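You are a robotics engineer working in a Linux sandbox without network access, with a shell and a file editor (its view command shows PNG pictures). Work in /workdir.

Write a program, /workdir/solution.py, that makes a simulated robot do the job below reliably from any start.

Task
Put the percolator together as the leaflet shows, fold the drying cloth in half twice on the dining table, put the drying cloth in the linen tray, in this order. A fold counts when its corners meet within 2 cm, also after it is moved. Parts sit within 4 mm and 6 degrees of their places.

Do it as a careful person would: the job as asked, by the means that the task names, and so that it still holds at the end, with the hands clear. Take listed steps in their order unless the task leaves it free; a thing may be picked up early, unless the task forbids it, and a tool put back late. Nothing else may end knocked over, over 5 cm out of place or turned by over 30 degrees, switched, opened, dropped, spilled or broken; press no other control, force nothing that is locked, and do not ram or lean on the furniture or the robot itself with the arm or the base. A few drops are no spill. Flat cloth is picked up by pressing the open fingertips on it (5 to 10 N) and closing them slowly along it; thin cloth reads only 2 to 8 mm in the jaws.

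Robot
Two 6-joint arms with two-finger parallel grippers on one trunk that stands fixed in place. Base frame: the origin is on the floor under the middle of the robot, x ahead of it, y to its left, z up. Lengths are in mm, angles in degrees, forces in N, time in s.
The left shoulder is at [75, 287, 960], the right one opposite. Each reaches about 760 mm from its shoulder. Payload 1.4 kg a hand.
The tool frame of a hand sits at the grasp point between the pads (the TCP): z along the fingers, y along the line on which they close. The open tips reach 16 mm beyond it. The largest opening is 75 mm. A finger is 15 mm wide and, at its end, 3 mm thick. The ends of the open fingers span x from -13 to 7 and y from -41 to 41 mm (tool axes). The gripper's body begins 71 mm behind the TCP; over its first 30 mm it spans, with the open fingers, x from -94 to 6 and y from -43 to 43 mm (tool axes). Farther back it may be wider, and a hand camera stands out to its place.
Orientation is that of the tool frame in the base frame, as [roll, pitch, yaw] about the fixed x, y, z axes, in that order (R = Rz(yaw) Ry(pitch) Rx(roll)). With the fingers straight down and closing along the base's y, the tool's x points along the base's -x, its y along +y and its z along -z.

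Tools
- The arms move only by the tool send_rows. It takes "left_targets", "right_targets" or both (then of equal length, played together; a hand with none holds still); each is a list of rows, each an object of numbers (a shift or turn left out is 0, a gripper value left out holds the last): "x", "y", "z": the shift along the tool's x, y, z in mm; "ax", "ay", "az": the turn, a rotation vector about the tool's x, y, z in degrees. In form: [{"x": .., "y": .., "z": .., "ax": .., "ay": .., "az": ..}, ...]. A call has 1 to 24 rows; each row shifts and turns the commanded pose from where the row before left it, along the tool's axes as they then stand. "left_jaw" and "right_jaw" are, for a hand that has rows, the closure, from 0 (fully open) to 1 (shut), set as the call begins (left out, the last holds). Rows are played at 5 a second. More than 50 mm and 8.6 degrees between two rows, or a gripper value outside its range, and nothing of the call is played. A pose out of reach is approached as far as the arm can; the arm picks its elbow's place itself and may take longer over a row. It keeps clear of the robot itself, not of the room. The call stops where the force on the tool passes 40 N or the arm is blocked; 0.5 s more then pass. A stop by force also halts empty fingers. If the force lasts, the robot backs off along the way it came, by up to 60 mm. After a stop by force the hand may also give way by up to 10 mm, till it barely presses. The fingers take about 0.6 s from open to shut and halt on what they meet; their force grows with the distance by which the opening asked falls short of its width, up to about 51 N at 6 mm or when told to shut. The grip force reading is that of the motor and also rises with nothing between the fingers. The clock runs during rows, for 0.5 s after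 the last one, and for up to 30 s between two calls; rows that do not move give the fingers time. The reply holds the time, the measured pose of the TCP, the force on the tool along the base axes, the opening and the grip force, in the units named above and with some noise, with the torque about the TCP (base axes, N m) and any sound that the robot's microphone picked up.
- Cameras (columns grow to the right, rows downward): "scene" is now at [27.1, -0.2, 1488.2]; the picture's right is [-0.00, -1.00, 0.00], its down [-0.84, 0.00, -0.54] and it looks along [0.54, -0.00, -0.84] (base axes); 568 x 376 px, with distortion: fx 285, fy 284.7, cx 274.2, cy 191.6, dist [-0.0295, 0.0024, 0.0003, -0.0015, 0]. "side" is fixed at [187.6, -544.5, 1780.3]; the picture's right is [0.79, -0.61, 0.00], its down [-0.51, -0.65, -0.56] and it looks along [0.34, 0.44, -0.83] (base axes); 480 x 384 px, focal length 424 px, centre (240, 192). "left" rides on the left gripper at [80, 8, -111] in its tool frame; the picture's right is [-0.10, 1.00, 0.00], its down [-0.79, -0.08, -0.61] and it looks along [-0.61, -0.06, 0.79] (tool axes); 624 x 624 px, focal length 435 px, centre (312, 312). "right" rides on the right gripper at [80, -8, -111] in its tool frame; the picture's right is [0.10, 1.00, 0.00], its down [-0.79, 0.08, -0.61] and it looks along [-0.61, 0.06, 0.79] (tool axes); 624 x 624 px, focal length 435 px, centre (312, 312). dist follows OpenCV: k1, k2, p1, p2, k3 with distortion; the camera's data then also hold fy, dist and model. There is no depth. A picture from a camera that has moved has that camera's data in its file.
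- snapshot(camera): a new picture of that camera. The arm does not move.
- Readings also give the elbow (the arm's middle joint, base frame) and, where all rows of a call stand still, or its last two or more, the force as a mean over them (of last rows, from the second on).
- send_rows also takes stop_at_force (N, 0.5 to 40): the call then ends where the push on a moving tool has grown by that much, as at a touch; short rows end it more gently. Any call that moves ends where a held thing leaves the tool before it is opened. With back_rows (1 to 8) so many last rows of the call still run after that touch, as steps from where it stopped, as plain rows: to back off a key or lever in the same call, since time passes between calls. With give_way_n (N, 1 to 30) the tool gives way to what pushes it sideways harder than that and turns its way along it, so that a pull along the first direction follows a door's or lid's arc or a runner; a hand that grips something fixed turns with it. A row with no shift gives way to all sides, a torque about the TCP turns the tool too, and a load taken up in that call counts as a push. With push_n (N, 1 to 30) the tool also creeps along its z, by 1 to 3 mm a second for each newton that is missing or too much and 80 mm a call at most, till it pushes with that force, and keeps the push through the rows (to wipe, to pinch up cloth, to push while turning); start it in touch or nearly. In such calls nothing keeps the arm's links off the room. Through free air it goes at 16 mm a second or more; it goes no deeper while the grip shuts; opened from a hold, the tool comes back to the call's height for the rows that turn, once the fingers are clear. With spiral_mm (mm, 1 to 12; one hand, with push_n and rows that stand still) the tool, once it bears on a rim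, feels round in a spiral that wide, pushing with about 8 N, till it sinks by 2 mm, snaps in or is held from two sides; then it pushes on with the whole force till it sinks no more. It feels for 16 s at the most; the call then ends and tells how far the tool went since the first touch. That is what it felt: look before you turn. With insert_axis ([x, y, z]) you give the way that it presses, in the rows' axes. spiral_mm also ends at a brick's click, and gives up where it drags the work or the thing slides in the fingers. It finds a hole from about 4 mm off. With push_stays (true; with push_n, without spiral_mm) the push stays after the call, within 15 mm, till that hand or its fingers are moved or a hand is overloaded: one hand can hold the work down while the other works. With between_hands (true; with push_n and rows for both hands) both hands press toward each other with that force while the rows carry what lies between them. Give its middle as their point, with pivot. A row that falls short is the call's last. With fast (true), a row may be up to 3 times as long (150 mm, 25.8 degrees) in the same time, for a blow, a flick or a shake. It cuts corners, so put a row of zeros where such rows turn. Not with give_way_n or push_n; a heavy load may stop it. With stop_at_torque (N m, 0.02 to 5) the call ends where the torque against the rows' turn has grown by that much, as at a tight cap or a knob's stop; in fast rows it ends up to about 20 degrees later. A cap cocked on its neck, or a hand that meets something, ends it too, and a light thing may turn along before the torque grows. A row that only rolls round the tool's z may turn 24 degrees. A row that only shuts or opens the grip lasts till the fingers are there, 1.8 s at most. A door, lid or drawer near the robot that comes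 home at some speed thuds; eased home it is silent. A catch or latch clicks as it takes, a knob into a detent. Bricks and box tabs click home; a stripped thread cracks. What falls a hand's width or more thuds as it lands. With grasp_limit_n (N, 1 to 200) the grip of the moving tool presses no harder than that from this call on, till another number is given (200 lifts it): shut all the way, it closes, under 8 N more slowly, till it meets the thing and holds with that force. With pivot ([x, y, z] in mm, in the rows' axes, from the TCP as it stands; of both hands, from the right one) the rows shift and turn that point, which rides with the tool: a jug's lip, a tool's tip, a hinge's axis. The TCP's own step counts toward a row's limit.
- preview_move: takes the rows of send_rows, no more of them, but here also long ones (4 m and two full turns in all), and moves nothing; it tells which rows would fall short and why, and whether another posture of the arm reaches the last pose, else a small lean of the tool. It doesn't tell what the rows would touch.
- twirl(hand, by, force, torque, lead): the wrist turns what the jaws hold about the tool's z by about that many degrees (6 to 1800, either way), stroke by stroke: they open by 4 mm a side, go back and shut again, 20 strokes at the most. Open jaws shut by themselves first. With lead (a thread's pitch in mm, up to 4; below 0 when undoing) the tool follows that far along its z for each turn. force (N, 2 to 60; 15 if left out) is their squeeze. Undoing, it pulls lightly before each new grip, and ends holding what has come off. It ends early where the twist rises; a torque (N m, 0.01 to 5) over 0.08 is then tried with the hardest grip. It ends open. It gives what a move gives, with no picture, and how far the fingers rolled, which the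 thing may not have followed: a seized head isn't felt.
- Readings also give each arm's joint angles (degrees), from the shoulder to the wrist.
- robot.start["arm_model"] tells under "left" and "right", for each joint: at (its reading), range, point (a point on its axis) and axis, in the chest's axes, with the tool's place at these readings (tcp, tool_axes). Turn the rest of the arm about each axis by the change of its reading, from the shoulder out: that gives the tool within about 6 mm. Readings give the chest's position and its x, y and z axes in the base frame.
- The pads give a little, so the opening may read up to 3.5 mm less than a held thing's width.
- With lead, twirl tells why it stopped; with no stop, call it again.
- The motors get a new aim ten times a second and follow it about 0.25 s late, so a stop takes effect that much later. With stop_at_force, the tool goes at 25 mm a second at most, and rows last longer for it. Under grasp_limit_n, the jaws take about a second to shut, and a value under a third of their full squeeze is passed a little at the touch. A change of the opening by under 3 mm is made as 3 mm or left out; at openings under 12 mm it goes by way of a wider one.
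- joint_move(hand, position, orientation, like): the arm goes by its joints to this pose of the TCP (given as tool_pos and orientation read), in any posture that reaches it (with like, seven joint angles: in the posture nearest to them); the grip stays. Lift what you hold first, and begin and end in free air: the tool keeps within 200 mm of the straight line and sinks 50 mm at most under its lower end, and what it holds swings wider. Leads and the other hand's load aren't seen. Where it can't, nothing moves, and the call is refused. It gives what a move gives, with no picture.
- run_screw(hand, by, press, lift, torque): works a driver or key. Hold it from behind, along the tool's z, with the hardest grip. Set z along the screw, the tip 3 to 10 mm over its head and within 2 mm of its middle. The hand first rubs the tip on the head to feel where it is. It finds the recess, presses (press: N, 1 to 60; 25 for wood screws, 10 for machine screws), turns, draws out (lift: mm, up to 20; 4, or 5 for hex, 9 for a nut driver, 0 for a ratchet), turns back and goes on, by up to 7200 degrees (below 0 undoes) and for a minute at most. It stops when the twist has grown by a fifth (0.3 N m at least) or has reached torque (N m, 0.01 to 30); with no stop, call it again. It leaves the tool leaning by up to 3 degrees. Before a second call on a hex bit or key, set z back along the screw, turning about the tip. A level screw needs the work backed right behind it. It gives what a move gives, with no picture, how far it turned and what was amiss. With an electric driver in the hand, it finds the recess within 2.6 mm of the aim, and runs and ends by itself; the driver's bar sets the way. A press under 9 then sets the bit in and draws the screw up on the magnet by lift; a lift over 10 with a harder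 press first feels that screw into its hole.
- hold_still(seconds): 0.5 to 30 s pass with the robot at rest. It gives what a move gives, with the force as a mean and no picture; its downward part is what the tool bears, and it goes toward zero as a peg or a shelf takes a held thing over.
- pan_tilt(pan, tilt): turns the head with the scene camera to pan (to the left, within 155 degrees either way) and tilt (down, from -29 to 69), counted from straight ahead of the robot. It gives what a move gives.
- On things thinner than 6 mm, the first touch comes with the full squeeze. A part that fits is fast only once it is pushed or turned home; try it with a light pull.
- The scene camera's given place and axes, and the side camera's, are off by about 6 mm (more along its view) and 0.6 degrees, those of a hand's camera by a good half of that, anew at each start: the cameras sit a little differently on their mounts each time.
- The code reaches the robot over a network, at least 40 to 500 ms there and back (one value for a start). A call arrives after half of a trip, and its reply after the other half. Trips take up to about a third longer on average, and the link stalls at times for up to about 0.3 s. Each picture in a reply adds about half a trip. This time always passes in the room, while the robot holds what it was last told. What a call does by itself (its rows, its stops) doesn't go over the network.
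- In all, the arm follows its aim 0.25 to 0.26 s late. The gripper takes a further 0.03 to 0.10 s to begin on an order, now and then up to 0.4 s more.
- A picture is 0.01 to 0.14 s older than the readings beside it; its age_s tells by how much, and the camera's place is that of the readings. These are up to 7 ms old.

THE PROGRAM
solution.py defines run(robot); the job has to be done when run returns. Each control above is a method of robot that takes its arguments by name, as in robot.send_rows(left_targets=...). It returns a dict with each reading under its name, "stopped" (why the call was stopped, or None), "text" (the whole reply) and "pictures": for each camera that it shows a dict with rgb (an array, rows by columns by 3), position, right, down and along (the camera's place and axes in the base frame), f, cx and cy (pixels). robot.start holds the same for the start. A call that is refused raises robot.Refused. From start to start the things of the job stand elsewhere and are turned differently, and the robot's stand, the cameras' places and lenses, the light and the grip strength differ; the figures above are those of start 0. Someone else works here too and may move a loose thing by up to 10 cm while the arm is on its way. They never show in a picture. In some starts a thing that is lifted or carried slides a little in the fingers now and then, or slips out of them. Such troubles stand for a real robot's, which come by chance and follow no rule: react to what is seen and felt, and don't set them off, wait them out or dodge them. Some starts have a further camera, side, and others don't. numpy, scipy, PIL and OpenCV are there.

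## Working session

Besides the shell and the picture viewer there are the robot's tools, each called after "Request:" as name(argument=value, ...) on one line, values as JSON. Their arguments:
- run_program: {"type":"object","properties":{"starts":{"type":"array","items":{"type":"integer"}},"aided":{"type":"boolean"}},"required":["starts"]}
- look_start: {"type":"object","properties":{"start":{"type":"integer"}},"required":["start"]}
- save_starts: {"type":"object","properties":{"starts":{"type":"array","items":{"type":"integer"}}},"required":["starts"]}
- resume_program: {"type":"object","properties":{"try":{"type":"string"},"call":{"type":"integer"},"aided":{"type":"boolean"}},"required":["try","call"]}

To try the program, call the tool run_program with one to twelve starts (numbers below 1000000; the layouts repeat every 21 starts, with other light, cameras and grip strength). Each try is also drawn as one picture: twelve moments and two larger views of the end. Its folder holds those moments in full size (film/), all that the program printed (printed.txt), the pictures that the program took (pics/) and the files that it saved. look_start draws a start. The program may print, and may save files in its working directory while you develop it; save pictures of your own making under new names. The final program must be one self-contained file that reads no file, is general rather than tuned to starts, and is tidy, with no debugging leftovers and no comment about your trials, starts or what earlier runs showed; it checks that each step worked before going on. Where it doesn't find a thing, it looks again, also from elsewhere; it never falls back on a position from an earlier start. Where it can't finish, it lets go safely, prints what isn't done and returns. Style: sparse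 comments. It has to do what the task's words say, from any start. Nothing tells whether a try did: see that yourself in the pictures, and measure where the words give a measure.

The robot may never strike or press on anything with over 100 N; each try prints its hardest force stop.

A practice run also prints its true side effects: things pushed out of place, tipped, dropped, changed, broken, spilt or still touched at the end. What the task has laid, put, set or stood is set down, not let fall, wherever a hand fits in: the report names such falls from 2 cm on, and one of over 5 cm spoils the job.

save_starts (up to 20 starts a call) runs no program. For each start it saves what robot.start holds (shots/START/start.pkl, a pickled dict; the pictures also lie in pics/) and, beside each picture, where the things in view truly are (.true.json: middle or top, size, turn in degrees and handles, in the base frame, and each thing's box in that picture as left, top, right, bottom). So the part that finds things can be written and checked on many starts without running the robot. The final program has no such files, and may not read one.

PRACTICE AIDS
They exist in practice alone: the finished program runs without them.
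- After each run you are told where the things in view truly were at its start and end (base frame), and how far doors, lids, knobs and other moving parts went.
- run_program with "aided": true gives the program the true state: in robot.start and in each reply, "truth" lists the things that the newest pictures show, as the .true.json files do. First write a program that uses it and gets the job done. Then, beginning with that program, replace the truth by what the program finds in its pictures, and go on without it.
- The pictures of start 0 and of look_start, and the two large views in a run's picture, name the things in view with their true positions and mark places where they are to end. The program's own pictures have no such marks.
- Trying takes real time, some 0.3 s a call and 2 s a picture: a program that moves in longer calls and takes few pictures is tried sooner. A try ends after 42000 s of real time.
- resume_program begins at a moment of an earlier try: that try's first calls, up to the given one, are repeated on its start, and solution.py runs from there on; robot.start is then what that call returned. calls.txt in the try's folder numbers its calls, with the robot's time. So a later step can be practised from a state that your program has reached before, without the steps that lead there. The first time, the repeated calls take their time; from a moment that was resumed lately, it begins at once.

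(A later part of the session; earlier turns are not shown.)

```bash
cd /workdir; cat dev/src/f_assemble.py; cat dev/x32.py dev/build.py
```

```text
# Per part: the height of the fingertips on it and its width there; then the heights of its foot over the table
# where it meets what takes it and where it is seated.
STEPS = {
    "stem": (106.0, 9.6, 115.0, 4.0),
    "spring": (6.0, 17.2, 135.0, 55.0),
    "cup": (27.0, 58.0, 135.0, 75.0),
    "plate": (5.5, 22.0, 135.0, 115.0),
    "lid": (35.0, 29.0, 115.0, 108.0),
    "knob": (10.5, 29.7, 153.6, 145.4),
}
PITCHES = np.arange(0.0, 61.0, 5.0)
SWINGS = np.arange(-100.0, 101.0, 10.0)


def grip_place(name, foot, R):
    return foot + (STEPS[name][0] + 0.35 * jaw_gap(name) * np.abs(R[..., 2:, 1])) * UP - 15 * R[..., 2]


def jaw_gap(name):
    return min(STEPS[name][1] + 20, 75)


class Assembler(Finder):
    """Stacks the parts in the pot with the right hand."""

    def stances(self, name, foot, lifts, width, wanted, skip, lean=0.0):
        """For every pitch: the cost and the tool axes of the best stance to hold a part on a plumb line over foot."""
        arm, yaws = self.right, heading(foot - self.right.base) + SWINGS
        R = rot(level(yaws) * lean * DEG) @ facing(yaws, PITCHES[:, None])
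        q, miss = arm.solve(grip_place(name, foot + np.reshape(lifts, (-1, 1, 1, 1)) * UP, R), R)
        gap = self.room.clearance(arm, q, width, skip, load=False, table=20).min(0)
        cramped = np.maximum(6 - np.minimum(q - arm.limits[0], arm.limits[1] - q).min((0, -1)) / DEG, 0)
        cost = (40 * np.square(np.maximum(1 - gap / wanted, 0)) + 100 * (gap < 2) + 200 * (miss.max(0) > 0.5)
                + 1.5 * cramped + 0.05 * np.abs(SWINGS) + 0.4 * abs(lean))
        self.gaps = gap[np.arange(len(PITCHES)), cost.argmin(1)]  #D
        return cost.min(1), R[np.arange(len(PITCHES)), cost.argmin(1)]

    def pick_stances(self, part, foot, leans=(0,)):
        skip = self.stack() + [part] if foot[2] > TABLE + 20 else [part]
        costs, axes = (np.array(column) for column in zip(*(
            self.stances(part.name, foot, (0, 15, 40), jaw_gap(part.name), 14, skip, lean) for lean in leans)))
        return costs.min(0), axes[costs.argmin(0), np.arange(len(PITCHES))]

    def fit_stances(self, part):
        _, width, entry, seat = STEPS[part.name]
        lifts = (seat + 12 * (part.name == "spring"), entry, max(entry, 135) + 22)
        return self.stances(part.name, self.parts["pot"].at(), lifts, width + 5, 6, [part] + [p for p in self.stack() if p.seated])

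    def plan(self, part):
        """Tool axes for taking the part and for putting it, and the spot for a change of grip where one is needed."""
        pick_cost, pick_R = self.pick_stances(part, part.at(), (0, -12, 12, -24, 24) if part.name == "spring" else (0,))
        fit_cost, fit_R = self.fit_stances(part)
        fit_cost = fit_cost + 0.25 * np.abs(PITCHES - 10)
        k = (pick_cost + fit_cost).argmin()
        best = pick_cost[k] + fit_cost[k] - 20, pick_R[k], fit_R[k], None
        LOG("plan", PITCHES[k], pick_cost[k], fit_cost[k])  #D
        if pick_cost[k] + fit_cost[k] > (pick_cost + 0.1 * PITCHES).min() + fit_cost.min() + 20:
            for spot in self.free_spots(part):
                spot_cost, spot_R = self.pick_stances(part, spot)
                costs = pick_cost + spot_cost + 0.1 * PITCHES + (spot_cost + fit_cost).min()
                k = costs.argmin()
                if costs[k] < best[0]:
                    best = costs[k], pick_R[k], spot_R[k], spot
                    LOG("plan staged", PITCHES[k], pick_cost[k], spot_cost[k], costs[k], spot)  #D
        if best[0] > 190:
            raise Trouble(f"the {part.name} is out of reach")
        return best[1:]

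    def free_spots(self, part, count=8):
        """Bare spots of the table, between the places where things have stood."""
        spots = np.array([a + t * (b - a) for a, b in itertools.permutations(self.first_places, 2) for t in (0, 0.2, 0.4)])
        cloth = np.vstack([self.scene.cloth()[::5], [0, 0, 0]])
        room = np.minimum(self.room.distance(spots + 15 * UP, [part]), norm(spots[:, None] - cloth).min(1) + 30)
        merit = np.minimum(room - part.shape.radius, 70) - 0.3 * np.abs(norm((spots - self.right.base)[:, :2]) - 430).clip(70)
        merit[room < part.shape.radius + 25] = -np.inf
        for _ in range(count):
            if merit.max() > -np.inf:
                spot = spots[merit.argmax()]
                merit[norm(spots - spot) < 35] = -np.inf
                yield spot

    def sight(self, part):
        """Look at a part that is about to be taken, which must still be where it was."""
        before = part.at()
        self.belief.loosen([part.name], [1.5, 1.5, 0, 0, 0])
        if (self.scan(self.view("right"), part).get(part.name) or 0) < MATCH:
            part.sure = False
        if not part.sure or norm(part.at() - before) > 15:
            raise Trouble(f"the {part.name} is not where it was")

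    def pick(self, part, R):
        arm, name = self.right, part.name
        self.jaws(arm, jaw_gap(name))
        self.travel(arm, grip_place(name, part.at() + 42 * UP, R), R)
        for lift in (16, 0):
            self.sight(part)
            self.glide(arm, grip_place(name, part.at() + lift * UP, R), R, 12)
        self.sight(part)
        self.settle(arm, grip_place(name, part.at(), R), R)
        LOG("miss", (arm.pose()[0] - grip_place(name, part.at(), R)) @ rot(UP * heading(R[:, 1]) * DEG - UP * np.pi / 2))  #D
        self.jaws(arm, 0, rest=8, grasp_limit_n=25)
        LOG("width", arm.width, self.reply["right_grip_force"])  #D
        if not -4.5 < arm.width - STEPS[name][1] < 2:
            part.sure = False
            raise Trouble(f"the jaws missed the {name}")
        part.attach(arm)
        arm.load, part.seated = part, False
        self.nudge(arm, 30 * UP, step=12)
        self.check(part)

    def check(self, part):
        """Measure how the part sits in the hand and where the pot and its parts are."""
        arm, belief = self.right, self.belief
        if arm.width < STEPS[part.name][1] - 6:
            raise Trouble(f"the {part.name} slipped out")
        view = self.view("right")
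        tight = np.array([1.5, 0.7, 0.4, 0.7 * DEG, 1 * DEG] if part.name == "knob" else [2, 0.7, 1, 1.5 * DEG, 3 * DEG])
        saved = belief.save()
        for spread in (tight, np.array([5, 1, 5, 2 * DEG, 10 * DEG])):
            belief.reset(part.name, part.hold, spread)
            match, hold = track(view, [part], self.covers(view))[part.name], belief[part.name].copy()
            belief.restore(saved)
            belief.reset(part.name, hold, np.zeros(5))
            if match is None or match > 0.6:
                break
        if spread is not tight and (match or 0) > MATCH:
            LOG("SLID", part.hold, hold)  #D
            part.hold = hold
        stack = sorted(self.stack(), key=lambda thing: BY_SIZE.index(thing.name))
        for thing in stack[1:]:
            belief.loosen([thing.name], [0.3, 0.3, 0.05, 0.03 * DEG, 0.03 * DEG])
        for spread in (0.3, 4.0):
            belief.loosen([thing.name for thing in stack], [spread, spread, 0, 0, 0])
            matches = track(view, stack, self.covers(view))
            if matches["pot"] is None or any((value or 0) > MATCH for value in matches.values()):
                break
        matches[part.name] = match
        SHOW(self, view, stack + [part], matches)  #D
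        LOG("   off", *self.offset(part), "tilt", part.pose()[1][:2, 2] / DEG, "F", arm.force[2], "hand", hold[:3], hold[3:] / DEG)  #D
        return matches

    def taker(self, part):
        return self.parts[{"stem": "pot", "lid": "pot", "knob": "lid"}.get(part.name, "stem")]

    def goal(self, part, height):
        """Where on the axis of what takes this part its foot would be at this height over the table."""
        p, R = self.taker(part).pose()
        return p + R[:, 2] * (TABLE + height - p[2])

    def offset(self, part):
        foot = part.at()
        return (foot - self.goal(part, foot[2] - TABLE))[:2], foot[2] - TABLE

    def steer(self, part, place, hop=True, **options):
        """Bring the held part's foot to a place, upright. A hop leaves the joints' friction alike each time."""
        (foot, R), (tool, tool_R) = part.pose(), self.right.pose()
        turn = np.cross(R[:, 2], UP)
        turn *= hop and norm(turn) > 0.8 * DEG
        via = [7 * UP + 3 * tool_R[:, 1], 3 * UP, 1 * UP] if hop else []
        return self.nudge(self.right, place + rot(turn) @ (tool - foot) - tool, turn, 12, via, rest=2, **options)

    def insert(self, part, bias):
        """Line the part up just over its seat's mouth and lower it; tells whether it went in."""
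        entry, arm = STEPS[part.name][2], self.right
        for k in range(6):
            self.steer(part, self.goal(part, entry + 2.5 + 3 * (k == 0)) + bias)
            self.check(part)
            offset, height = self.offset(part)
            if norm(offset - bias[:2]) < (0.4 if part.name == "knob" else 0.7) and height < entry + 6:
                break
        self.nudge(arm, (entry - 7 - height) * UP, step=2.5, rest=2)
        self.check(part)
        return self.offset(part)[1] < entry - 3.5

    def lower(self, part, seat, place=None):
        """Lower the held part till it bears; gives the height that it has reached."""
        height, stalls = self.offset(part)[1], 0
        while height > seat + 0.3 and stalls < 2:
            target = max(seat - 2.5, height - 25)
            goal = self.goal(part, target) if place is None else place + target * UP
            if part.name not in ("stem", "lid") or stalls:
                goal[:2] = part.at()[:2]
            self.steer(part, goal, hop=False, stop_at_force=12)
            self.check(part)
            height, before = self.offset(part)[1], height
            stalls += before - height < 1 or height < seat + 1.5
        return height

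    def let_go(self, part, height):
        arm, place = self.right, part.at()
        self.jaws(arm, min(STEPS[part.name][1] + 7, 75), rest=5)
        arm.load = None
        part.put(np.r_[place[:2], TABLE + height], 1.5, 0.3, 0.2)
        self.nudge(arm, (max(STEPS[part.name][2] - height + 25, 40) if height else 42) * UP, step=15)

    def set_down(self, part, spot, R):
        arm = self.right
        self.travel(arm, grip_place(part.name, spot + 25 * UP, R), R)
        self.check(part)
        self.steer(part, spot + 12 * UP)
        self.lower(part, 0.0, spot)
        self.let_go(part, 0.0)

    def fit(self, part, R):
        arm, (_, _, entry, seat) = self.right, STEPS[part.name]
        self.travel(arm, grip_place(part.name, self.parts["pot"].at(max(entry, 135) + 22), R), R)
        if (self.check(part)[self.taker(part).name] or 0) < MATCH:
            raise Trouble("the pot is not where it was")
        ahead, aside = np.cross(R[:, 1], UP), R[:, 1]
        for x, y in ((0, 0), (0, 0), (1, 0), (-1, 0), (0, 1), (0, -1), (2, 0), (-2, 0), (1, 1), (-1, -1), (1, -1), (-1, 1), (3, 0), (-3, 0)):
            LOG("try", x, y)  #D
            if self.insert(part, (0.7 if part.name == "knob" else 1.3) * (x * ahead + y * aside)):
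                if self.lower(part, seat + 13 * (part.name == "spring")) < seat + (18 if part.name == "spring" else 3):
                    self.let_go(part, seat)
                    part.seated = True
                    return
            self.nudge(arm, (entry + 3 - self.offset(part)[1] + np.clip(arm.p[2] - arm.aim[0][2], 0, 20)) * UP, step=12)
            self.check(part)
        raise Trouble(f"the {part.name} does not go in")

    def mount(self, part):
        """Take a part to its seat, or to a spot where it can be taken better."""
        for thing in (self.parts["pot"], part):
            if not thing.sure:
                self.locate(thing)
        pick_R, put_R, spot = self.plan(part)
        self.pick(part, pick_R)
        if spot is None:
            self.fit(part, put_R)
        else:
            self.set_down(part, spot, put_R)

    def recover(self, part):
        """After a mishap: rise clear, and end with an empty hand."""
        arm = self.right
        if arm.load and arm.width < STEPS[part.name][1] - 6:
            arm.load, part.sure = None, False
            part.put(part.at() * [1, 1, 0] + TABLE * UP, 20)
        elif not arm.load:
            self.jaws(arm, max(arm.width, jaw_gap(part.name)))
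        self.nudge(arm, np.clip(TABLE + 180 - arm.pose()[0][2], 10, 110) * UP, step=15)
        if arm.load:
            self.locate(self.parts["pot"])
            k = np.abs(PITCHES - np.arccos(-part.frame[2, 2]) / DEG).argmin()
            choices = [(cost[k], R[k], spot) for spot in self.free_spots(part, 4) for cost, R in [self.pick_stances(part, spot)]]
            if choices:
                _, R, spot = min(choices, key=lambda choice: choice[0])
                self.set_down(part, spot, R)

    def assemble(self):
        for part in (self.parts[name] for name in STEPS):
            for _ in range(7):
                if not part.seated:
                    KEEP(self, part.name)  #D
                    try:
                        self.mount(part)
                    except Trouble as trouble:
                        LOG("TROUBLE", trouble)  #D
                        self.recover(part)
            if not part.seated:
                raise Trouble(f"the {part.name} is not in its place")
            LOG("SEATED", part.name, part.at() - self.parts["pot"].at(), TRUE(part.name, "pot"))  #D


def run(robot):
    j=Assembler(robot)
    try:
        j.survey()
        for n,p in j.parts.items(): LOG('SURVEY',n,p.at()[:2],TRUE(n))
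        LOG('SURVEY',j.room.pot_yaw,_T.get('pot',{}).get('yaw'))
        j.assemble(); j.park(j.right); KEEP(j,'assembled'); j.view('scene')
    except Trouble as e: print('GAVE UP',e); LOG('GAVE UP',e)
import glob,sys,re
fs=sorted(glob.glob('/workdir/dev/src/[a-y]_*.py')); final='final' in sys.argv
s=''.join(open(f).read() for f in fs)+''.join(open(f).read() for f in sys.argv[1:] if f!='final')
if final: s=''.join(l for l in s.splitlines(True) if not l.rstrip().endswith('#D'))
compile(s,'solution.py','exec'); open('/workdir/solution.py','w').write(s); print(len(s.splitlines()),'lines')
```

```bash
cd /workdir; cat runs/089_start3/log.txt | cut -c1-200 | head -190
```

```text
route 0 0 126.2 [20. 20.]
   t 3.5 l [ 189.2  520.1 1019. ] [-0.8  0.1 -1. ] [ 0.9  0.5 -0.1] 75.1
   t 5.2 l [ 189.2  520.1 1019. ] [-0.8  0.1 -1. ] [ 0.7  0.2 -1.3] 75.1
calibrate left {'fingers': 0.94816756} [ 4.92 -0.15 -5.06  0.   -0.   -0.  ]
   t 7.8 l [ 188.7  519.5 1018.9] [-1.3 -0.5 -1.1] [-0.1 -0.7 -0.4] 24.1
calibrate left {'fingers': 0.9457365} [ 4.79 -0.61 -5.1   0.   -0.   -0.01]
   t 10.1 l [ 188.8  519.5 1018.9] [-1.2 -0.5 -1.1] [ 0.4 -0.2  0.4] 48.1
calibrate left {'fingers': 0.9874682} [ 4.68 -0.67 -5.21  0.   -0.   -0.01]
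route 0 0 127.1 [20. 20.]
   t 13.7 r [ 190.8 -518.9 1018.9] [ 0.8  1.1 -1.1] [ 0.1 -0.9 -0.1] 75.1
   t 15.4 r [ 190.8 -518.9 1018.9] [ 0.8  1.1 -1.1] [0.3 0.1 0. ] 75.1
calibrate right {'fingers': 0.9478592} [ 5.46 -3.49 -5.65 -0.    0.    0.  ]
   t 18.0 r [ 190.9 -519.2 1019.7] [ 0.9  0.8 -0.3] [-0.4 -0.2 -0.6] 24.1
calibrate right {'fingers': 0.8905519} [ 5.74 -3.6  -5.41 -0.   -0.    0.  ]
   t 20.3 r [ 190.6 -519.3 1019.6] [ 0.6  0.7 -0.4] [-0.2 -0.1  0.7] 48.1
calibrate right {'fingers': 0.8603485} [ 5.74 -3.6  -5.24 -0.   -0.    0.  ]
leaflet [609.  30. 750.] 4 0.85
tray [523. 469. 750.] 0 0.64
    candidate pot [ 430. -212.] 0.77 0.8
    candidate pot [ 378. -184.] 0.48 0.79
    candidate pot [ 298. -372.] 0.46 0.39
    candidate pot [ 582. -256.] 0.43 0.59
found pot scene [ 448.33 -215.46  750.  ]
    candidate lid [ 610. -272.] 0.74 0.85
found lid scene [ 618.5 -271.9  750. ]
    candidate cup [ 306. -352.] 0.71 0.66
    candidate cup [ 406. -340.] 0.55 0.43
    candidate cup [ 378. -196.] 0.5 0.33
found cup scene [ 308.54 -354.44  750.  ]
    candidate plate [ 262. -164.] 0.86 0.95
found plate scene [ 263.11 -165.19  750.  ]
    candidate stem [ 422. -348.] 0.71 0.78
    candidate stem [306. -76.] 0.47 0.43
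    candidate stem [ 370. -200.] 0.44 0.36
    candidate stem [ 386. -308.] 0.37 0.41
found stem scene [ 421.25 -347.11  750.  ]
    candidate knob [ 294. -272.] 0.81 0.75
found knob scene [ 296.85 -274.59  750.  ]
    candidate spring [ 366. -132.] 0.72 0.88
    candidate spring [ 234. -444.] 0.67 0.48
    candidate spring [ 330. -444.] 0.62 0.65
    candidate spring [ 398. -444.] 0.61 0.84
found spring scene [ 366.47 -132.68  750.  ]
  v1 scene 
route 0 0 33.4 [20. 20.]
   t 25.5 r [ 414.4 -220.9  935.8] [-1.4  1.8  0.8] [ 0.4 -0.7  0.3] 48.1
  v2 right pot:0.88 lid:0.44 stem:0.95 spring:0.26
    candidate lid [ 594. -288.] 0.64 0.88
found lid right [ 608.44 -288.01  749.99]
DOUBT spring 0.26
    candidate spring [ 374. -132.] 0.74 0.54
route 0 0 32.3 [20. 20.]
   t 28.9 r [ 268.5 -344.3  935.7] [-0.3  0.7  0.7] [ 1.   0.4 -0.7] 48.1
  v3 right pot:0.90 lid:0.50 cup:0.94 plate:0.97 stem:0.95 knob:0.88 spring:0.61
    candidate plate [ 270. -172.] 0.63 0.97
found plate right [ 264.91 -168.14  750.  ]
    candidate spring [ 366. -136.] 0.76 0.65
    candidate spring [ 254. -452.] 0.66 0.25
    candidate spring [ 282. -444.] 0.61 0.17
    candidate spring [ 238. -476.] 0.59 0.12
found spring right [ 366.09 -135.61  749.97]
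leaflet [639.  33. 750.] 4 0.81
tray [541. 481. 750.] 0 0.59
SURVEY pot [ 439.49 -214.89] [438.0, -211.0, 0.0] tilt 0
SURVEY stem [ 418.67 -347.22] [419.0, -343.0, 0.0] tilt 0
SURVEY spring [ 366.07 -135.01] [367.0, -132.0, 0.0] tilt 0
SURVEY cup [ 306.7  -350.91] [307.0, -347.0, 0.0] tilt 0
SURVEY plate [ 261.49 -164.85] [263.0, -163.0, 0.0] tilt 0
SURVEY lid [ 623.33 -275.58] [620.0, -271.0, 0.0] tilt 0
SURVEY knob [ 296.7 -274.9] [297.0, -271.0, 0.0] tilt 0
SURVEY 5.0 -1.0
KEEP stem call 19
plan 15.0 0.0 1.25
   t 32.2 r [ 266.7 -345.2  935.6] [-0.3  0.5  0.7] [ 0.1 -0.3  0.3] 29.3
route 0 0 0.5 [20.   19.65]
   t 34.1 r [ 414.2 -347.2  913.3] [-0.6 -0.5  0.8] [-1.   0.4 -0.6] 29.3
  v4 right pot:0.95 lid:0.87 stem:0.90
   t 36.1 r [ 414.4 -344.6  888.8] [0.6 0.3 2.3] [ 0.3 -0.7 -0.2] 29.3
  v5 right pot:0.98 lid:0.86 stem:0.88
   t 37.9 r [ 413.5 -344.8  872.9] [0.1 0.1 2.3] [ 0.5 -1.5  0.4] 29.3
  v6 right pot:0.97 lid:0.81 stem:0.74
   t 39.6 r [ 412.7 -345.   869.8] [-0.6  0.5  1. ] [-0.5  0.  -0.4] 29.3
miss [-0.35  0.09 -0.81]
   t 43.1 r [ 413.4 -345.6  869.5] [ 0.1 -0.1  0.7] [-0.4 -0.1 -0.1] 9.0
width 9.0 32.5
   t 44.6 r [ 411.2 -345.5  895.1] [-2.2 -0.1 -3.8] [-0.5  0.  -1. ] 9.0
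  v7 right pot:0.97 stem:0.90
   off [ -25.52 -132.61] 26.42 tilt [0.6  0.07] F -1.0 hand [ 2.75 -0.3   1.16] [ 0.21 -0.06]
route 7 0 6.0 [20. 20.]
   t 48.3 r [ 433.7 -215.2 1027.6] [-0.1 -0.6  0.2] [-0.7 -0.2 -1. ] 9.0
  v8 right pot:0.90 stem:0.83
   off [-0.6  -2.05] 158.94 tilt [-0.51  0.16] F -1.0 hand [ 2.71 -0.16  1.19] [-0.05 -0.17]
try 0 0
   t 51.1 r [ 434.2 -212.8  987.1] [-0.   0.8 -2.1] [ 0.9 -0.2 -0.1] 9.0
  v9 right pot:0.88 stem:0.85
   off [-0.91  1.75] 118.69 tilt [-0.09  0.28] F -0.1 hand [ 2.56 -0.21  1.34] [-0.06 -0.13]
   t 53.5 r [ 434.8 -213.1  986.4] [-0.3  1.5 -1.5] [0.9 0.7 0.6] 9.0
  v10 right pot:0.89 stem:0.84
   off [-0.53  0.84] 117.96 tilt [-0.09  0.35] F 0.6 hand [ 2.56 -0.22  1.35] [-0.05 -0.13]
   t 55.9 r [ 435.1 -213.6  986.4] [-0.4  1.8 -0.8] [ 0.1 -0.3 -0.5] 9.0
  v11 right pot:0.88 stem:0.84
   off [0.32 0.33] 118.02 tilt [-0.29  0.35] F -0.5 hand [ 2.48 -0.22  1.41] [-0.05 -0.16]
   t 58.5 r [ 434.8 -214.9  975.6] [-0.7  0.8 -2. ] [-0.2  0.2 -0.1] 9.0
  v12 right pot:0.93 stem:0.95
   off [-0.02 -1.05] 107.05 tilt [-0.12  0.39] F -0.1 hand [ 2.5  -0.29  1.42] [-0.   -0.17]
   t 61.1 r [ 434.9 -215.1  952. ] [-0.5 -0.  -0.2] [ 0.5 -0.2 -0.8] 9.0
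  v13 right pot:0.92 stem:0.90
   off [ 0.69 -0.94] 83.55 tilt [-0.24  0.27] F -0.8 hand [ 2.8  -0.35  1.14] [ 0.08 -0.06]
   t 63.7 r [ 433.2 -214.6  927.8] [-1.4 -0.2  0.6] [-0.7 -1.1 -0.8] 9.0
  v14 right pot:0.92 stem:0.81
   off [-0.37 -1.18] 59.45 tilt [-0.38  0.26] F -0.8 hand [ 2.74 -0.33  1.19] [ 0.04 -0.08]
   t 66.3 r [ 434.9 -213.7  904.5] [-0.4  0.3  2.1] [ 0.3 -0.4 -0.6] 9.0
  v15 right pot:0.93 stem:0.77
   off [1.72 0.21] 35.86 tilt [-0.62  0.22] F -0.6 hand [ 2.53 -0.22  1.3 ] [-0.04 -0.16]
   t 69.0 r [ 432.8 -214.2  879.3] [-0.7 -0.2  2.2] [-0.1  0.3 -0.2] 9.0
  v16 right pot:0.86 stem:0.74
   off [-0.36 -0.33] 11.63 tilt [-0.84  0.14] F -0.2 hand [ 1.73 -0.36  1.82] [-0.03 -0.39]
   t 71.0 r [ 434.5 -213.5  872.6] [ 0.7 -0.3  5.3] [ 0.1 -0.9  3. ] 9.0
  v17 right pot:0.85 stem:0.81
   off [0.98 0.05] 5.18 tilt [-1.02 -0.09] F 3.0 hand [ 1.27 -0.46  2.26] [ 0.2  -0.53]
   t 72.8 r [ 434.9 -213.6  872.1] [ 1.1 -0.1  8.7] [-0.2 -1.2  4.7] 9.0
  v18 right pot:0.85 stem:0.82
   off [ 0.5 -0.2] 5.32 tilt [-0.73 -0.12] F 4.7 hand [ 0.78 -0.49  2.58] [ 0.39 -0.07]
   t 75.2 r [ 436.  -213.4  870.3] [2.1 0.2 6.4] [0.3 0.2 0.9] 16.8
   t 78.1 r [ 433.5 -212.3 1001.4] [-0.5  0.3  1.5] [-0.3  1.  -0.3] 16.8
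SEATED stem [ 0.5  -0.21  4.09] [2.0, 0.0, 4.0] tilt 0
KEEP spring call 54
plan 15.0 0.5 1.25
   t 81.2 r [ 434.5 -212.1 1002.3] [0.5 0.5 2.5] [ 0.6 -1.  -0.8] 36.8
route 0 4 0.5 [20.   17.47]
   t 83.7 r [ 363.8 -135.5  814. ] [3.  1.1 1.6] [-0.5  0.  -0.5] 36.8
  v19 right pot:0.86 spring:0.65
   t 85.7 r [ 362.3 -136.6  788.1] [2.  0.8 1.8] [ 0.5 -0.1  0.3] 36.8
  v20 right pot:0.85 plate:0.98 spring:0.65
   t 87.5 r [ 361.7 -137.3  772.7] [1.5 0.2 2.4] [ 0.6 -0.2  0.4] 36.8
  v21 right pot:0.80 plate:0.92 spring:0.50
DOUBT spring 0.5
    candidate spring [ 362. -136.] 0.56 0.55
TROUBLE the spring is not where it was
   t 89.3 r [ 361.6 -136.2  771.9] [1.2 0.6 2.3] [0.1 0.6 1. ] 36.8
   t 91.9 r [ 359.6 -137.2  878.7] [-0.7 -1.1 -0.9] [-0.2 -0.5 -0.2] 36.8
KEEP spring call 63
route 0 0 20.1 [20. 20.]
   t 93.5 r [ 333.3 -151.1  933.9] [-1.5 -0.3 -1.1] [-0.4 -0.4 -0.4] 36.8
  v22 right pot:0.95 lid:0.92 plate:1.00 spring:0.81
plan 15.0 0.5 1.25
   t 97.0 r [ 333.8 -152.   934.2] [-1.2 -1.1 -1. ] [ 0.4  0.4 -0.7] 36.8
route 0 0 0.5 [20.   17.57]
   t 98.7 r [ 363.2 -135.   815.7] [0.8 1.6 3.4] [-0.1 -0.4  0.2] 36.8
  v23 right pot:0.89 spring:0.60
   t 100.8 r [ 362.1 -136.2  788. ] [0.9 0.9 1.8] [ 0.3 -1.4  0.3] 36.8
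  v24 right pot:0.81 plate:0.97 spring:0.60
   t 102.6 r [ 362.  -136.6  772.6] [0.9 0.5 2.4] [-0.1 -0.1  0.5] 36.8
  v25 right pot:0.83 plate:0.97 spring:0.56
   t 104.2 r [ 361.2 -136.4  769.9] [ 0.1 -0.   1.9] [ 0.8  0.9 -0.8] 36.8
miss [-0.58  0.4  -0.24]
   t 107.7 r [ 361.3 -136.4  769.8] [ 0.2 -0.   1.8] [ 0.2 -0.8 -0.2] 15.9
width 15.9 22.2
   t 109.2 r [ 359.9 -137.   797.2] [-1.1 -0.7 -0.8] [-1.2 -0.6 -0.6] 15.9
SLID [4.38 0.   0.   0.   0.  ] [10.87  0.58 -5.62 -0.01 -0.08]
  v26 right pot:0.81 spring:0.72
   off [-67.88  84.58] 20.73 tilt [-3.37 -2.6 ] F -0.6 hand [10.87  0.58 -5.62] [-0.43 -4.74]
route 4 2 0.5 [15.18 15.42]
   t 112.8 r [ 432.7 -212.6  928.4] [-1.   2.1  0.9] [-0.3  0.2  0.5] 15.9
  v27 right pot:0.92 stem:0.75 spring:0.72
   off [6.2  5.24] 151.84 tilt [-0.09  0.51] F 0.5 hand [12.23  0.67 -5.91] [-0.5 -0.1]
try 0 0
   t 115.2 r [ 427.4 -218.7  916. ] [1.3 0.3 0. ] [ 0.7 -0.3  0. ] 15.9
  v28 right pot:0.91 stem:0.77 spring:0.62
   off [ 5.8  -1.17] 139.15 tilt [-5.44 -0.51] F 0.0 hand [13.49  0.67 -6.43] [-0.58 -5.63]
   t 117.7 r [ 423.8 -217.8  918.6] [1.  0.2 2.6] [-0.9 -0.1 -1.2] 15.9
  v29 right pot:0.90 stem:0.82 spring:0.68
   off [-2.83 -0.88] 141.2 tilt [4.94 1.34] F -1.2 hand [12.56  0.79 -6.1 ] [-0.7   0.01]
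   t 120.2 r [ 424.6 -218.4  911.9] [ 0.9 -0.2  0.8] [0.  0.3 0. ] 15.9
  v30 right pot:0.88 stem:0.79 spring:0.72
   off [-0.31 -0.36] 135.04 tilt [ 0.45 -0.65] F 0.0 hand [12.3   0.6  -5.99] [-0.1  -0.14]
   t 122.4 r [ 424.6 -217.9  906.7] [1.  0.2 2.9] [ 0.4 -0.3  1. ] 15.9
  v31 right pot:0.88 stem:0.76 spring:0.66
   off [ 0.28 -0.34] 130.22 tilt [ 0.18 -0.34] F 1.0 hand [12.42  0.67 -6.03] [-0.46 -0.04]
STOP stopped in row 3 (right hand): the force on the tool changed by as much as was asked; the commanded pose now lies on the row's line, as far along as the tool got
   t 124.7 r [ 424.  -218.5  906.6] [0. 0. 0.] [-1.   0.3 -0.3] 15.9
  v32 right pot:0.89 stem:0.77 spring:0.69
   off [ 0.64 -0.01] 130.34 tilt [-3.24 -2.18] F -0.3 hand [12.27  0.59 -6.25] [ 0.6  -3.44]
STOP stopped in row 3 (right hand): the force on the tool changed by as much as was asked; the commanded pose now lies on the row's line, as far along as the tool got
   t 127.0 r [ 421.9 -218.1  900.9] [0. 0. 0.] [ 1.4  0.4 -0.2] 15.9
  v33 right pot:0.85 stem:0.77 spring:0.76
   off [-3.16 -0.95] 124.21 tilt [-0.14 -0.66] F -0.2 hand [12.17  0.68 -5.79] [-0.22 -0.84]
   t 129.6 r [ 422.5 -218.6  879.1] [ 0.7 -0.5  3.4] [-1.3  0.4 -0.5] 15.9
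  v34 right pot:0.82 stem:0.70 spring:0.84
   off [-2.36 -0.35] 103.1 tilt [-4.47 -1.56] F -0.5 hand [11.06  0.64 -5.64] [-0.29 -5.32]
```

```bash
cd /workdir; cat dev/mont.py; python3 - <<'E'
import cv2,numpy as np,glob
d='runs/089_start3/'
ims=[]
for k in (19,21,25,26,27,30,31,33,34):
    im=cv2.imread(d+f'v{k:03d}.jpg'); c=im[200:440,190:430]; c=cv2.resize(c,None,fx=1.8,fy=1.8,interpolation=cv2.INTER_CUBIC); cv2.putText(c,str(k),(5,20),0,.7,(0,255,255),2); ims.append(c)
cv2.imwrite('pics/m.png',np.vstack([np.hstack(ims[i:i+3]) for i in (0,3,6)]))
E
ls runs/089_start3 | head -20; ls runs/089_start3/pics | head; head -30 runs/089_start3/calls.txt
```

```text
import sys,cv2,numpy as np
def mont(ims,out,cols=3,w=None,labels=None):
    ims=[cv2.imread(i) if isinstance(i,str) else i for i in ims]
    if w: ims=[cv2.resize(i,(w,int(i.shape[0]*w/i.shape[1])),interpolation=cv2.INTER_AREA if w<i.shape[1] else cv2.INTER_CUBIC) for i in ims]
    H=max(i.shape[0] for i in ims);W=max(i.shape[1] for i in ims)
    rows=(len(ims)+cols-1)//cols
    M=np.zeros((rows*H,cols*W,3),np.uint8)
    for k,i in enumerate(ims):
        i=i.copy()
        cv2.putText(i,str(labels[k] if labels else k),(4,18),0,.55,(0,255,255),2)
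        M[k//cols*H:k//cols*H+i.shape[0],k%cols*W:k%cols*W+i.shape[1]]=i
    cv2.imwrite(out,M)
if __name__=='__main__':
    f=sys.argv[3:]
    mont(f,'/workdir/pics/m.png',int(sys.argv[1]),int(sys.argv[2]),[x.split('/')[-1][:-4] for x in f])
calls.txt
film
film.png
k100_cup.pkl
k135_plate.pkl
k163_lid.pkl
k189_knob.pkl
k19_stem.pkl
k216_assembled.pkl
k54_spring.pkl
k63_spring.pkl
log.txt
pics
printed.txt
solution.py
v001.jpg
v002.jpg
v003.jpg
v004.jpg
v005.jpg
000_left.json
000_left.png
000_right.json
000_right.png
000_scene.json
000_scene.png
000_side.json
000_side.png
004_left.json
004_left.png
1 3.5 s send_rows
2 5.2 s send_rows
3 5.4 s snapshot
4 7.8 s send_rows
5 8.0 s snapshot
6 10.1 s send_rows
7 10.3 s snapshot
8 13.7 s send_rows
9 15.4 s send_rows
10 15.6 s snapshot
11 18.0 s send_rows
12 18.2 s snapshot
13 20.3 s send_rows
14 20.5 s snapshot
15 20.9 s snapshot
16 25.5 s send_rows
17 25.7 s snapshot
18 28.9 s send_rows
19 29.1 s snapshot
20 32.2 s send_rows
21 34.1 s send_rows
22 34.3 s snapshot
23 36.1 s send_rows
24 36.3 s snapshot
25 37.9 s send_rows
26 38.1 s snapshot
27 39.6 s send_rows
28 43.1 s send_rows
29 44.6 s send_rows
30 44.8 s snapshot
```

View /workdir/pics/m.png

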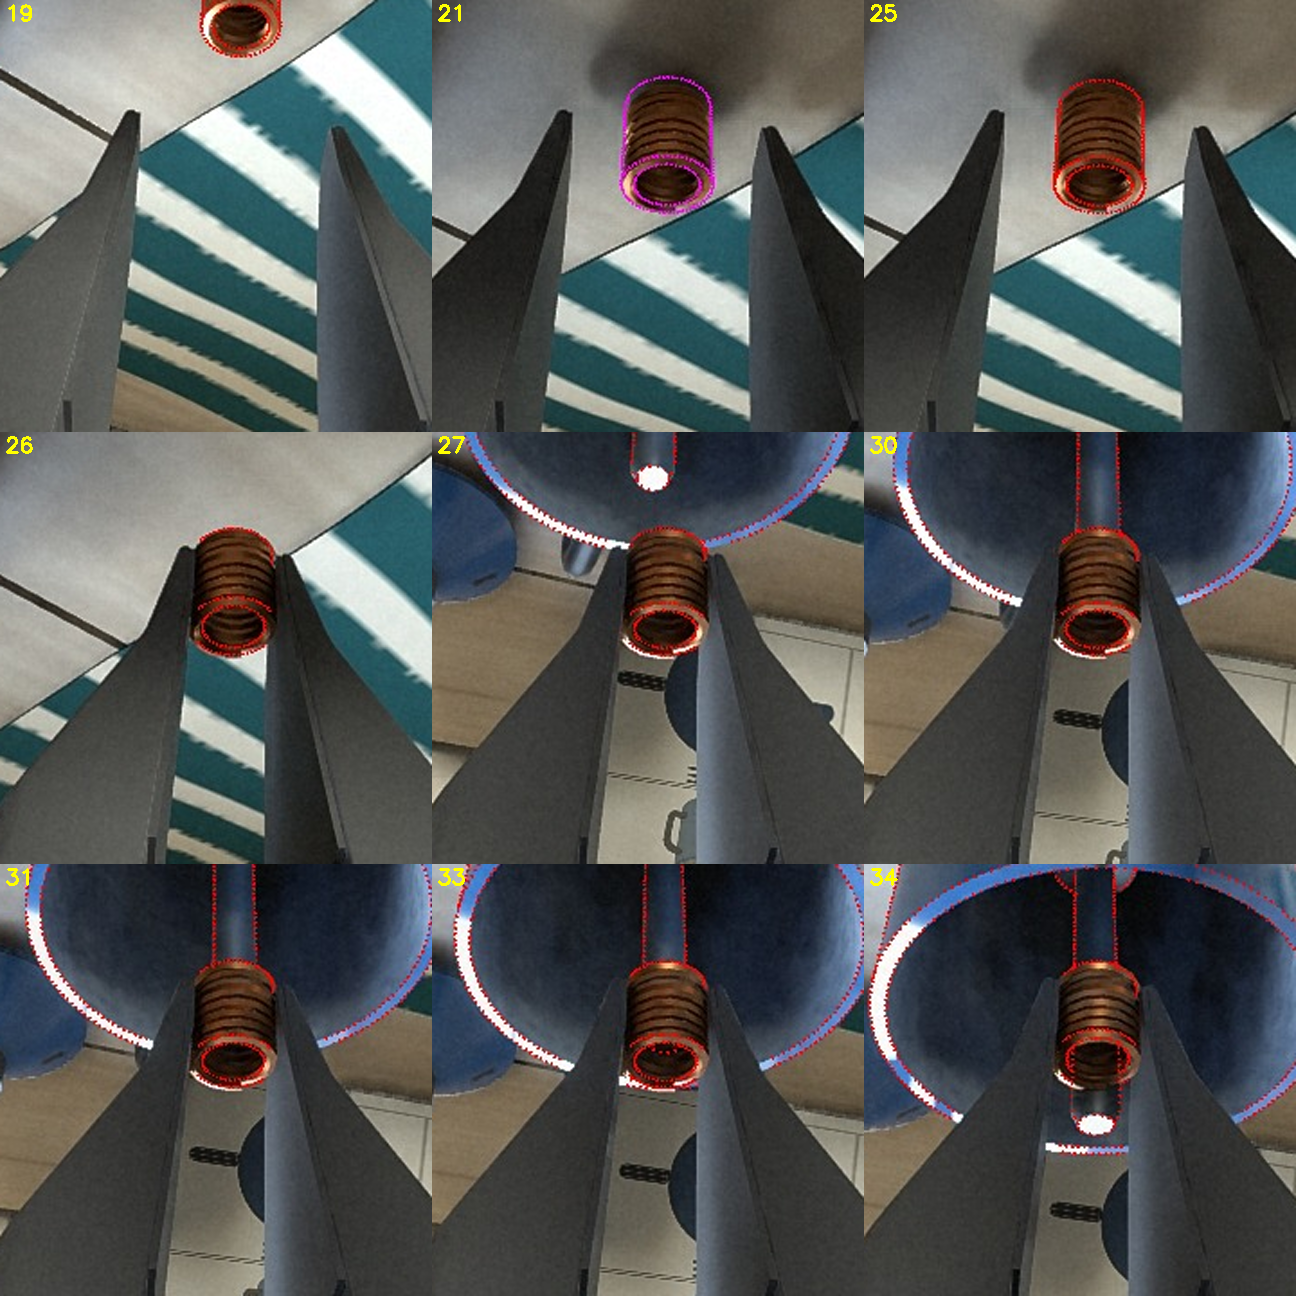

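```bash
cd /workdir; cat dev/fr.py dev/lib.py dev/p2.py; sed -n 54,85p runs/089_start3/calls.txt | grep snap; ls runs/089_start3/pics | sed -n 1,400p | grep png | tr '\n' ' ' | cut -c1-900; cat runs/089_start3/pics/075_right.json 2>/dev/null | head -c 600
```

```text
import pickle,glob,types,sys
exec(open('/workdir/dev/lib.py').read())
NAMES={'coffee pot':'pot','pump stem':'stem','copper spring':'spring','coffee filter cup':'cup','spreader plate':'plate','coffee pot lid':'lid','amber knob':'knob','drying cloth':'cloth','linen tray':'tray'}
def frames(s):
    start,F=pickle.load(open(glob.glob(f'/workdir/runs/*_start{s}/frames.pkl')[0],'rb')); T={}
    for f in F:
        for t in f[3]: T.setdefault(NAMES.get(t['name'],t['name']),{}).update(t)
    return start,F,T
STARTS=[int(d.split('start')[1].split('/')[0]) for d in sorted(glob.glob('/workdir/runs/*/frames.pkl'))]
import glob,pickle,json,sys,time
for _f in sorted(glob.glob('/workdir/dev/src/[a-y]_*.py')): exec(compile(open(_f).read(),_f,'exec'))
sys.path.insert(0,'/workdir/dev')
from mont import mont
np.set_printoptions(suppress=True,precision=2,linewidth=170)
NAMES={'coffee pot':'pot','pump stem':'stem','copper spring':'spring','coffee filter cup':'cup','spreader plate':'plate','coffee pot lid':'lid','amber knob':'knob'}
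def things(st):
    T={}
    for f in glob.glob(f'/workdir/shots/{st}/pics/*.true.json'):
        for t in json.load(open(f))['things']: T[NAMES.get(t['name'],t['name'])]=t
    return T
def start(st): return pickle.load(open(f'/workdir/shots/{st}/start.pkl','rb'))
def draw(view,bodies,covers,k=1):
    im=cv2.resize(view.rgb[...,::-1],None,fx=k,fy=k,interpolation=cv2.INTER_CUBIC)
    for b in bodies:
        o=Outline(view,b,covers if b.name!='fingers' else [])
        if len(o.points):
            for x in o.projected()[0]: cv2.circle(im,tuple(np.int32(((x+.5)*k-.5)*16)),10,(0,0,255),-1,shift=4)
    return im
from fr import *
def calibrated(s):
    st,F,T=frames(s); j=Driver(types.SimpleNamespace(start=st)); j.busy=[]
    for n,p in j.parts.items():
        if n in T: p.put(np.r_[T[n]['centre'][:2],750],.7)
    def view(k):
        cam,rep,pic,_=F[k]; j.take(rep); return View(pic,cam,j.belief,j.arms.get(cam))
    for k in (1,2,3,4,5,6,9,7,8,10,11,0,13,14):
        v=view(k)
        if 1<=k<=6: track(v,[j.fingers[v.name]],[]); continue
        track(v,[j.parts[n] for n in('pot','lid','cup','plate','stem','knob','spring') if j.parts[n].known],j.covers(v))
    return j,view,T
if __name__=='__main__':
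  ims=[]
  for s in (42,45,59):
    j,view,T=calibrated(s); print({k:{a:b for a,b in t.items() if a not in('box','name')} for k,t in T.items() if k not in SHAPES and k!='cloth'})
    for k in (0,12):
        v=view(k); t=T['tray']; c=np.r_[t['top'][:2],780]; R=rot(UP*(t['yaw']+90)*DEG)
        g=np.stack(np.meshgrid(np.arange(160,-160,-.5),np.arange(190,-190,-.5)),-1); P=c+g[...,1:]*R[:,0]+g[...,:1]*R[:,1]
        im=sample(v.rgb,v.project(P),cv2.INTER_CUBIC)[...,::-1].copy()
        for a,b in((105,135),(97,127)): 
            for x in(-1,1):
                for y in(-1,1): cv2.circle(im,(320+2*a*x,380+2*b*y),2,(0,0,255),-1)
        ims.append(im)
  mont(ims,'/workdir/pics/m.png',3,520)
57 83.9 s snapshot
59 85.9 s snapshot
61 87.7 s snapshot
65 93.7 s snapshot
68 98.9 s snapshot
70 101.0 s snapshot
72 102.8 s snapshot
76 109.4 s snapshot
78 113.0 s snapshot
80 115.5 s snapshot
82 117.9 s snapshot
84 120.3 s snapshot
000_left.png 000_right.png 000_scene.png 000_side.png 004_left.png 006_left.png 008_left.png 013_right.png 015_right.png 017_right.png 019_scene.png 021_right.png 024_right.png 028_right.png 030_right.png 032_right.png 038_right.png 040_right.png 043_right.png 045_right.png 047_right.png 050_right.png 053_right.png 055_right.png 058_right.png 060_right.png 062_right.png 065_right.png 072_right.png 074_right.png 076_right.png 081_right.png 085_right.png 087_right.png 090_right.png 095_right.png 097_right.png 100_right.png 102_right.png 104_right.png 107_right.png 109_right.png 111_right.png 114_right.png 116_right.png 118_right.png 120_right.png 127_right.png 129_right.png 131_right.png 136_right.png 138_right.png 140_right.png 143_right.png 145_right.png 147_right.png 150_right.png 152_right.png 154_right.png 156_right.png 159_right.png 161_right.png 167_right.png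 169_right.png 171_right
```

```bash
cd /workdir; df -h /workdir | tail -1; du -sh runs; python3 - <<'E'
import cv2,numpy as np,glob
d='runs/089_start3/pics/'
ims=[]
for k,(y,x) in ((74,(255,330)),(76,(320,320)),(90,(320,320)),(95,(290,320)),(97,(290,320)),(109,(290,320))):
    im=cv2.imread(d+f'{k:03d}_right.png'); c=im[y-55:y+55,x-50:x+50]; c=cv2.resize(c,None,fx=4.4,fy=4.4,interpolation=cv2.INTER_CUBIC); c=np.uint8(255*(c/255)**.7); ims.append(c[::-1,::-1])
cv2.imwrite('pics/m.png',np.vstack([np.hstack(ims[i:i+3]) for i in (0,3)]))
E
cat runs/089_start3/pics/090_right.json | head -c 700
```

```text
/dev/vda        252G  4.8G   77G   6% /
2.2G	runs
{"position": [280.0, -202.3, 857.0], "right": [-0.6644, 0.7472, -0.0143], "down": [0.4277, 0.3959, 0.8126], "along": [0.6129, 0.5338, -0.5827], "f": 434.8, "cx": 312.0, "cy": 312.0, "age_s": 0.031}
```

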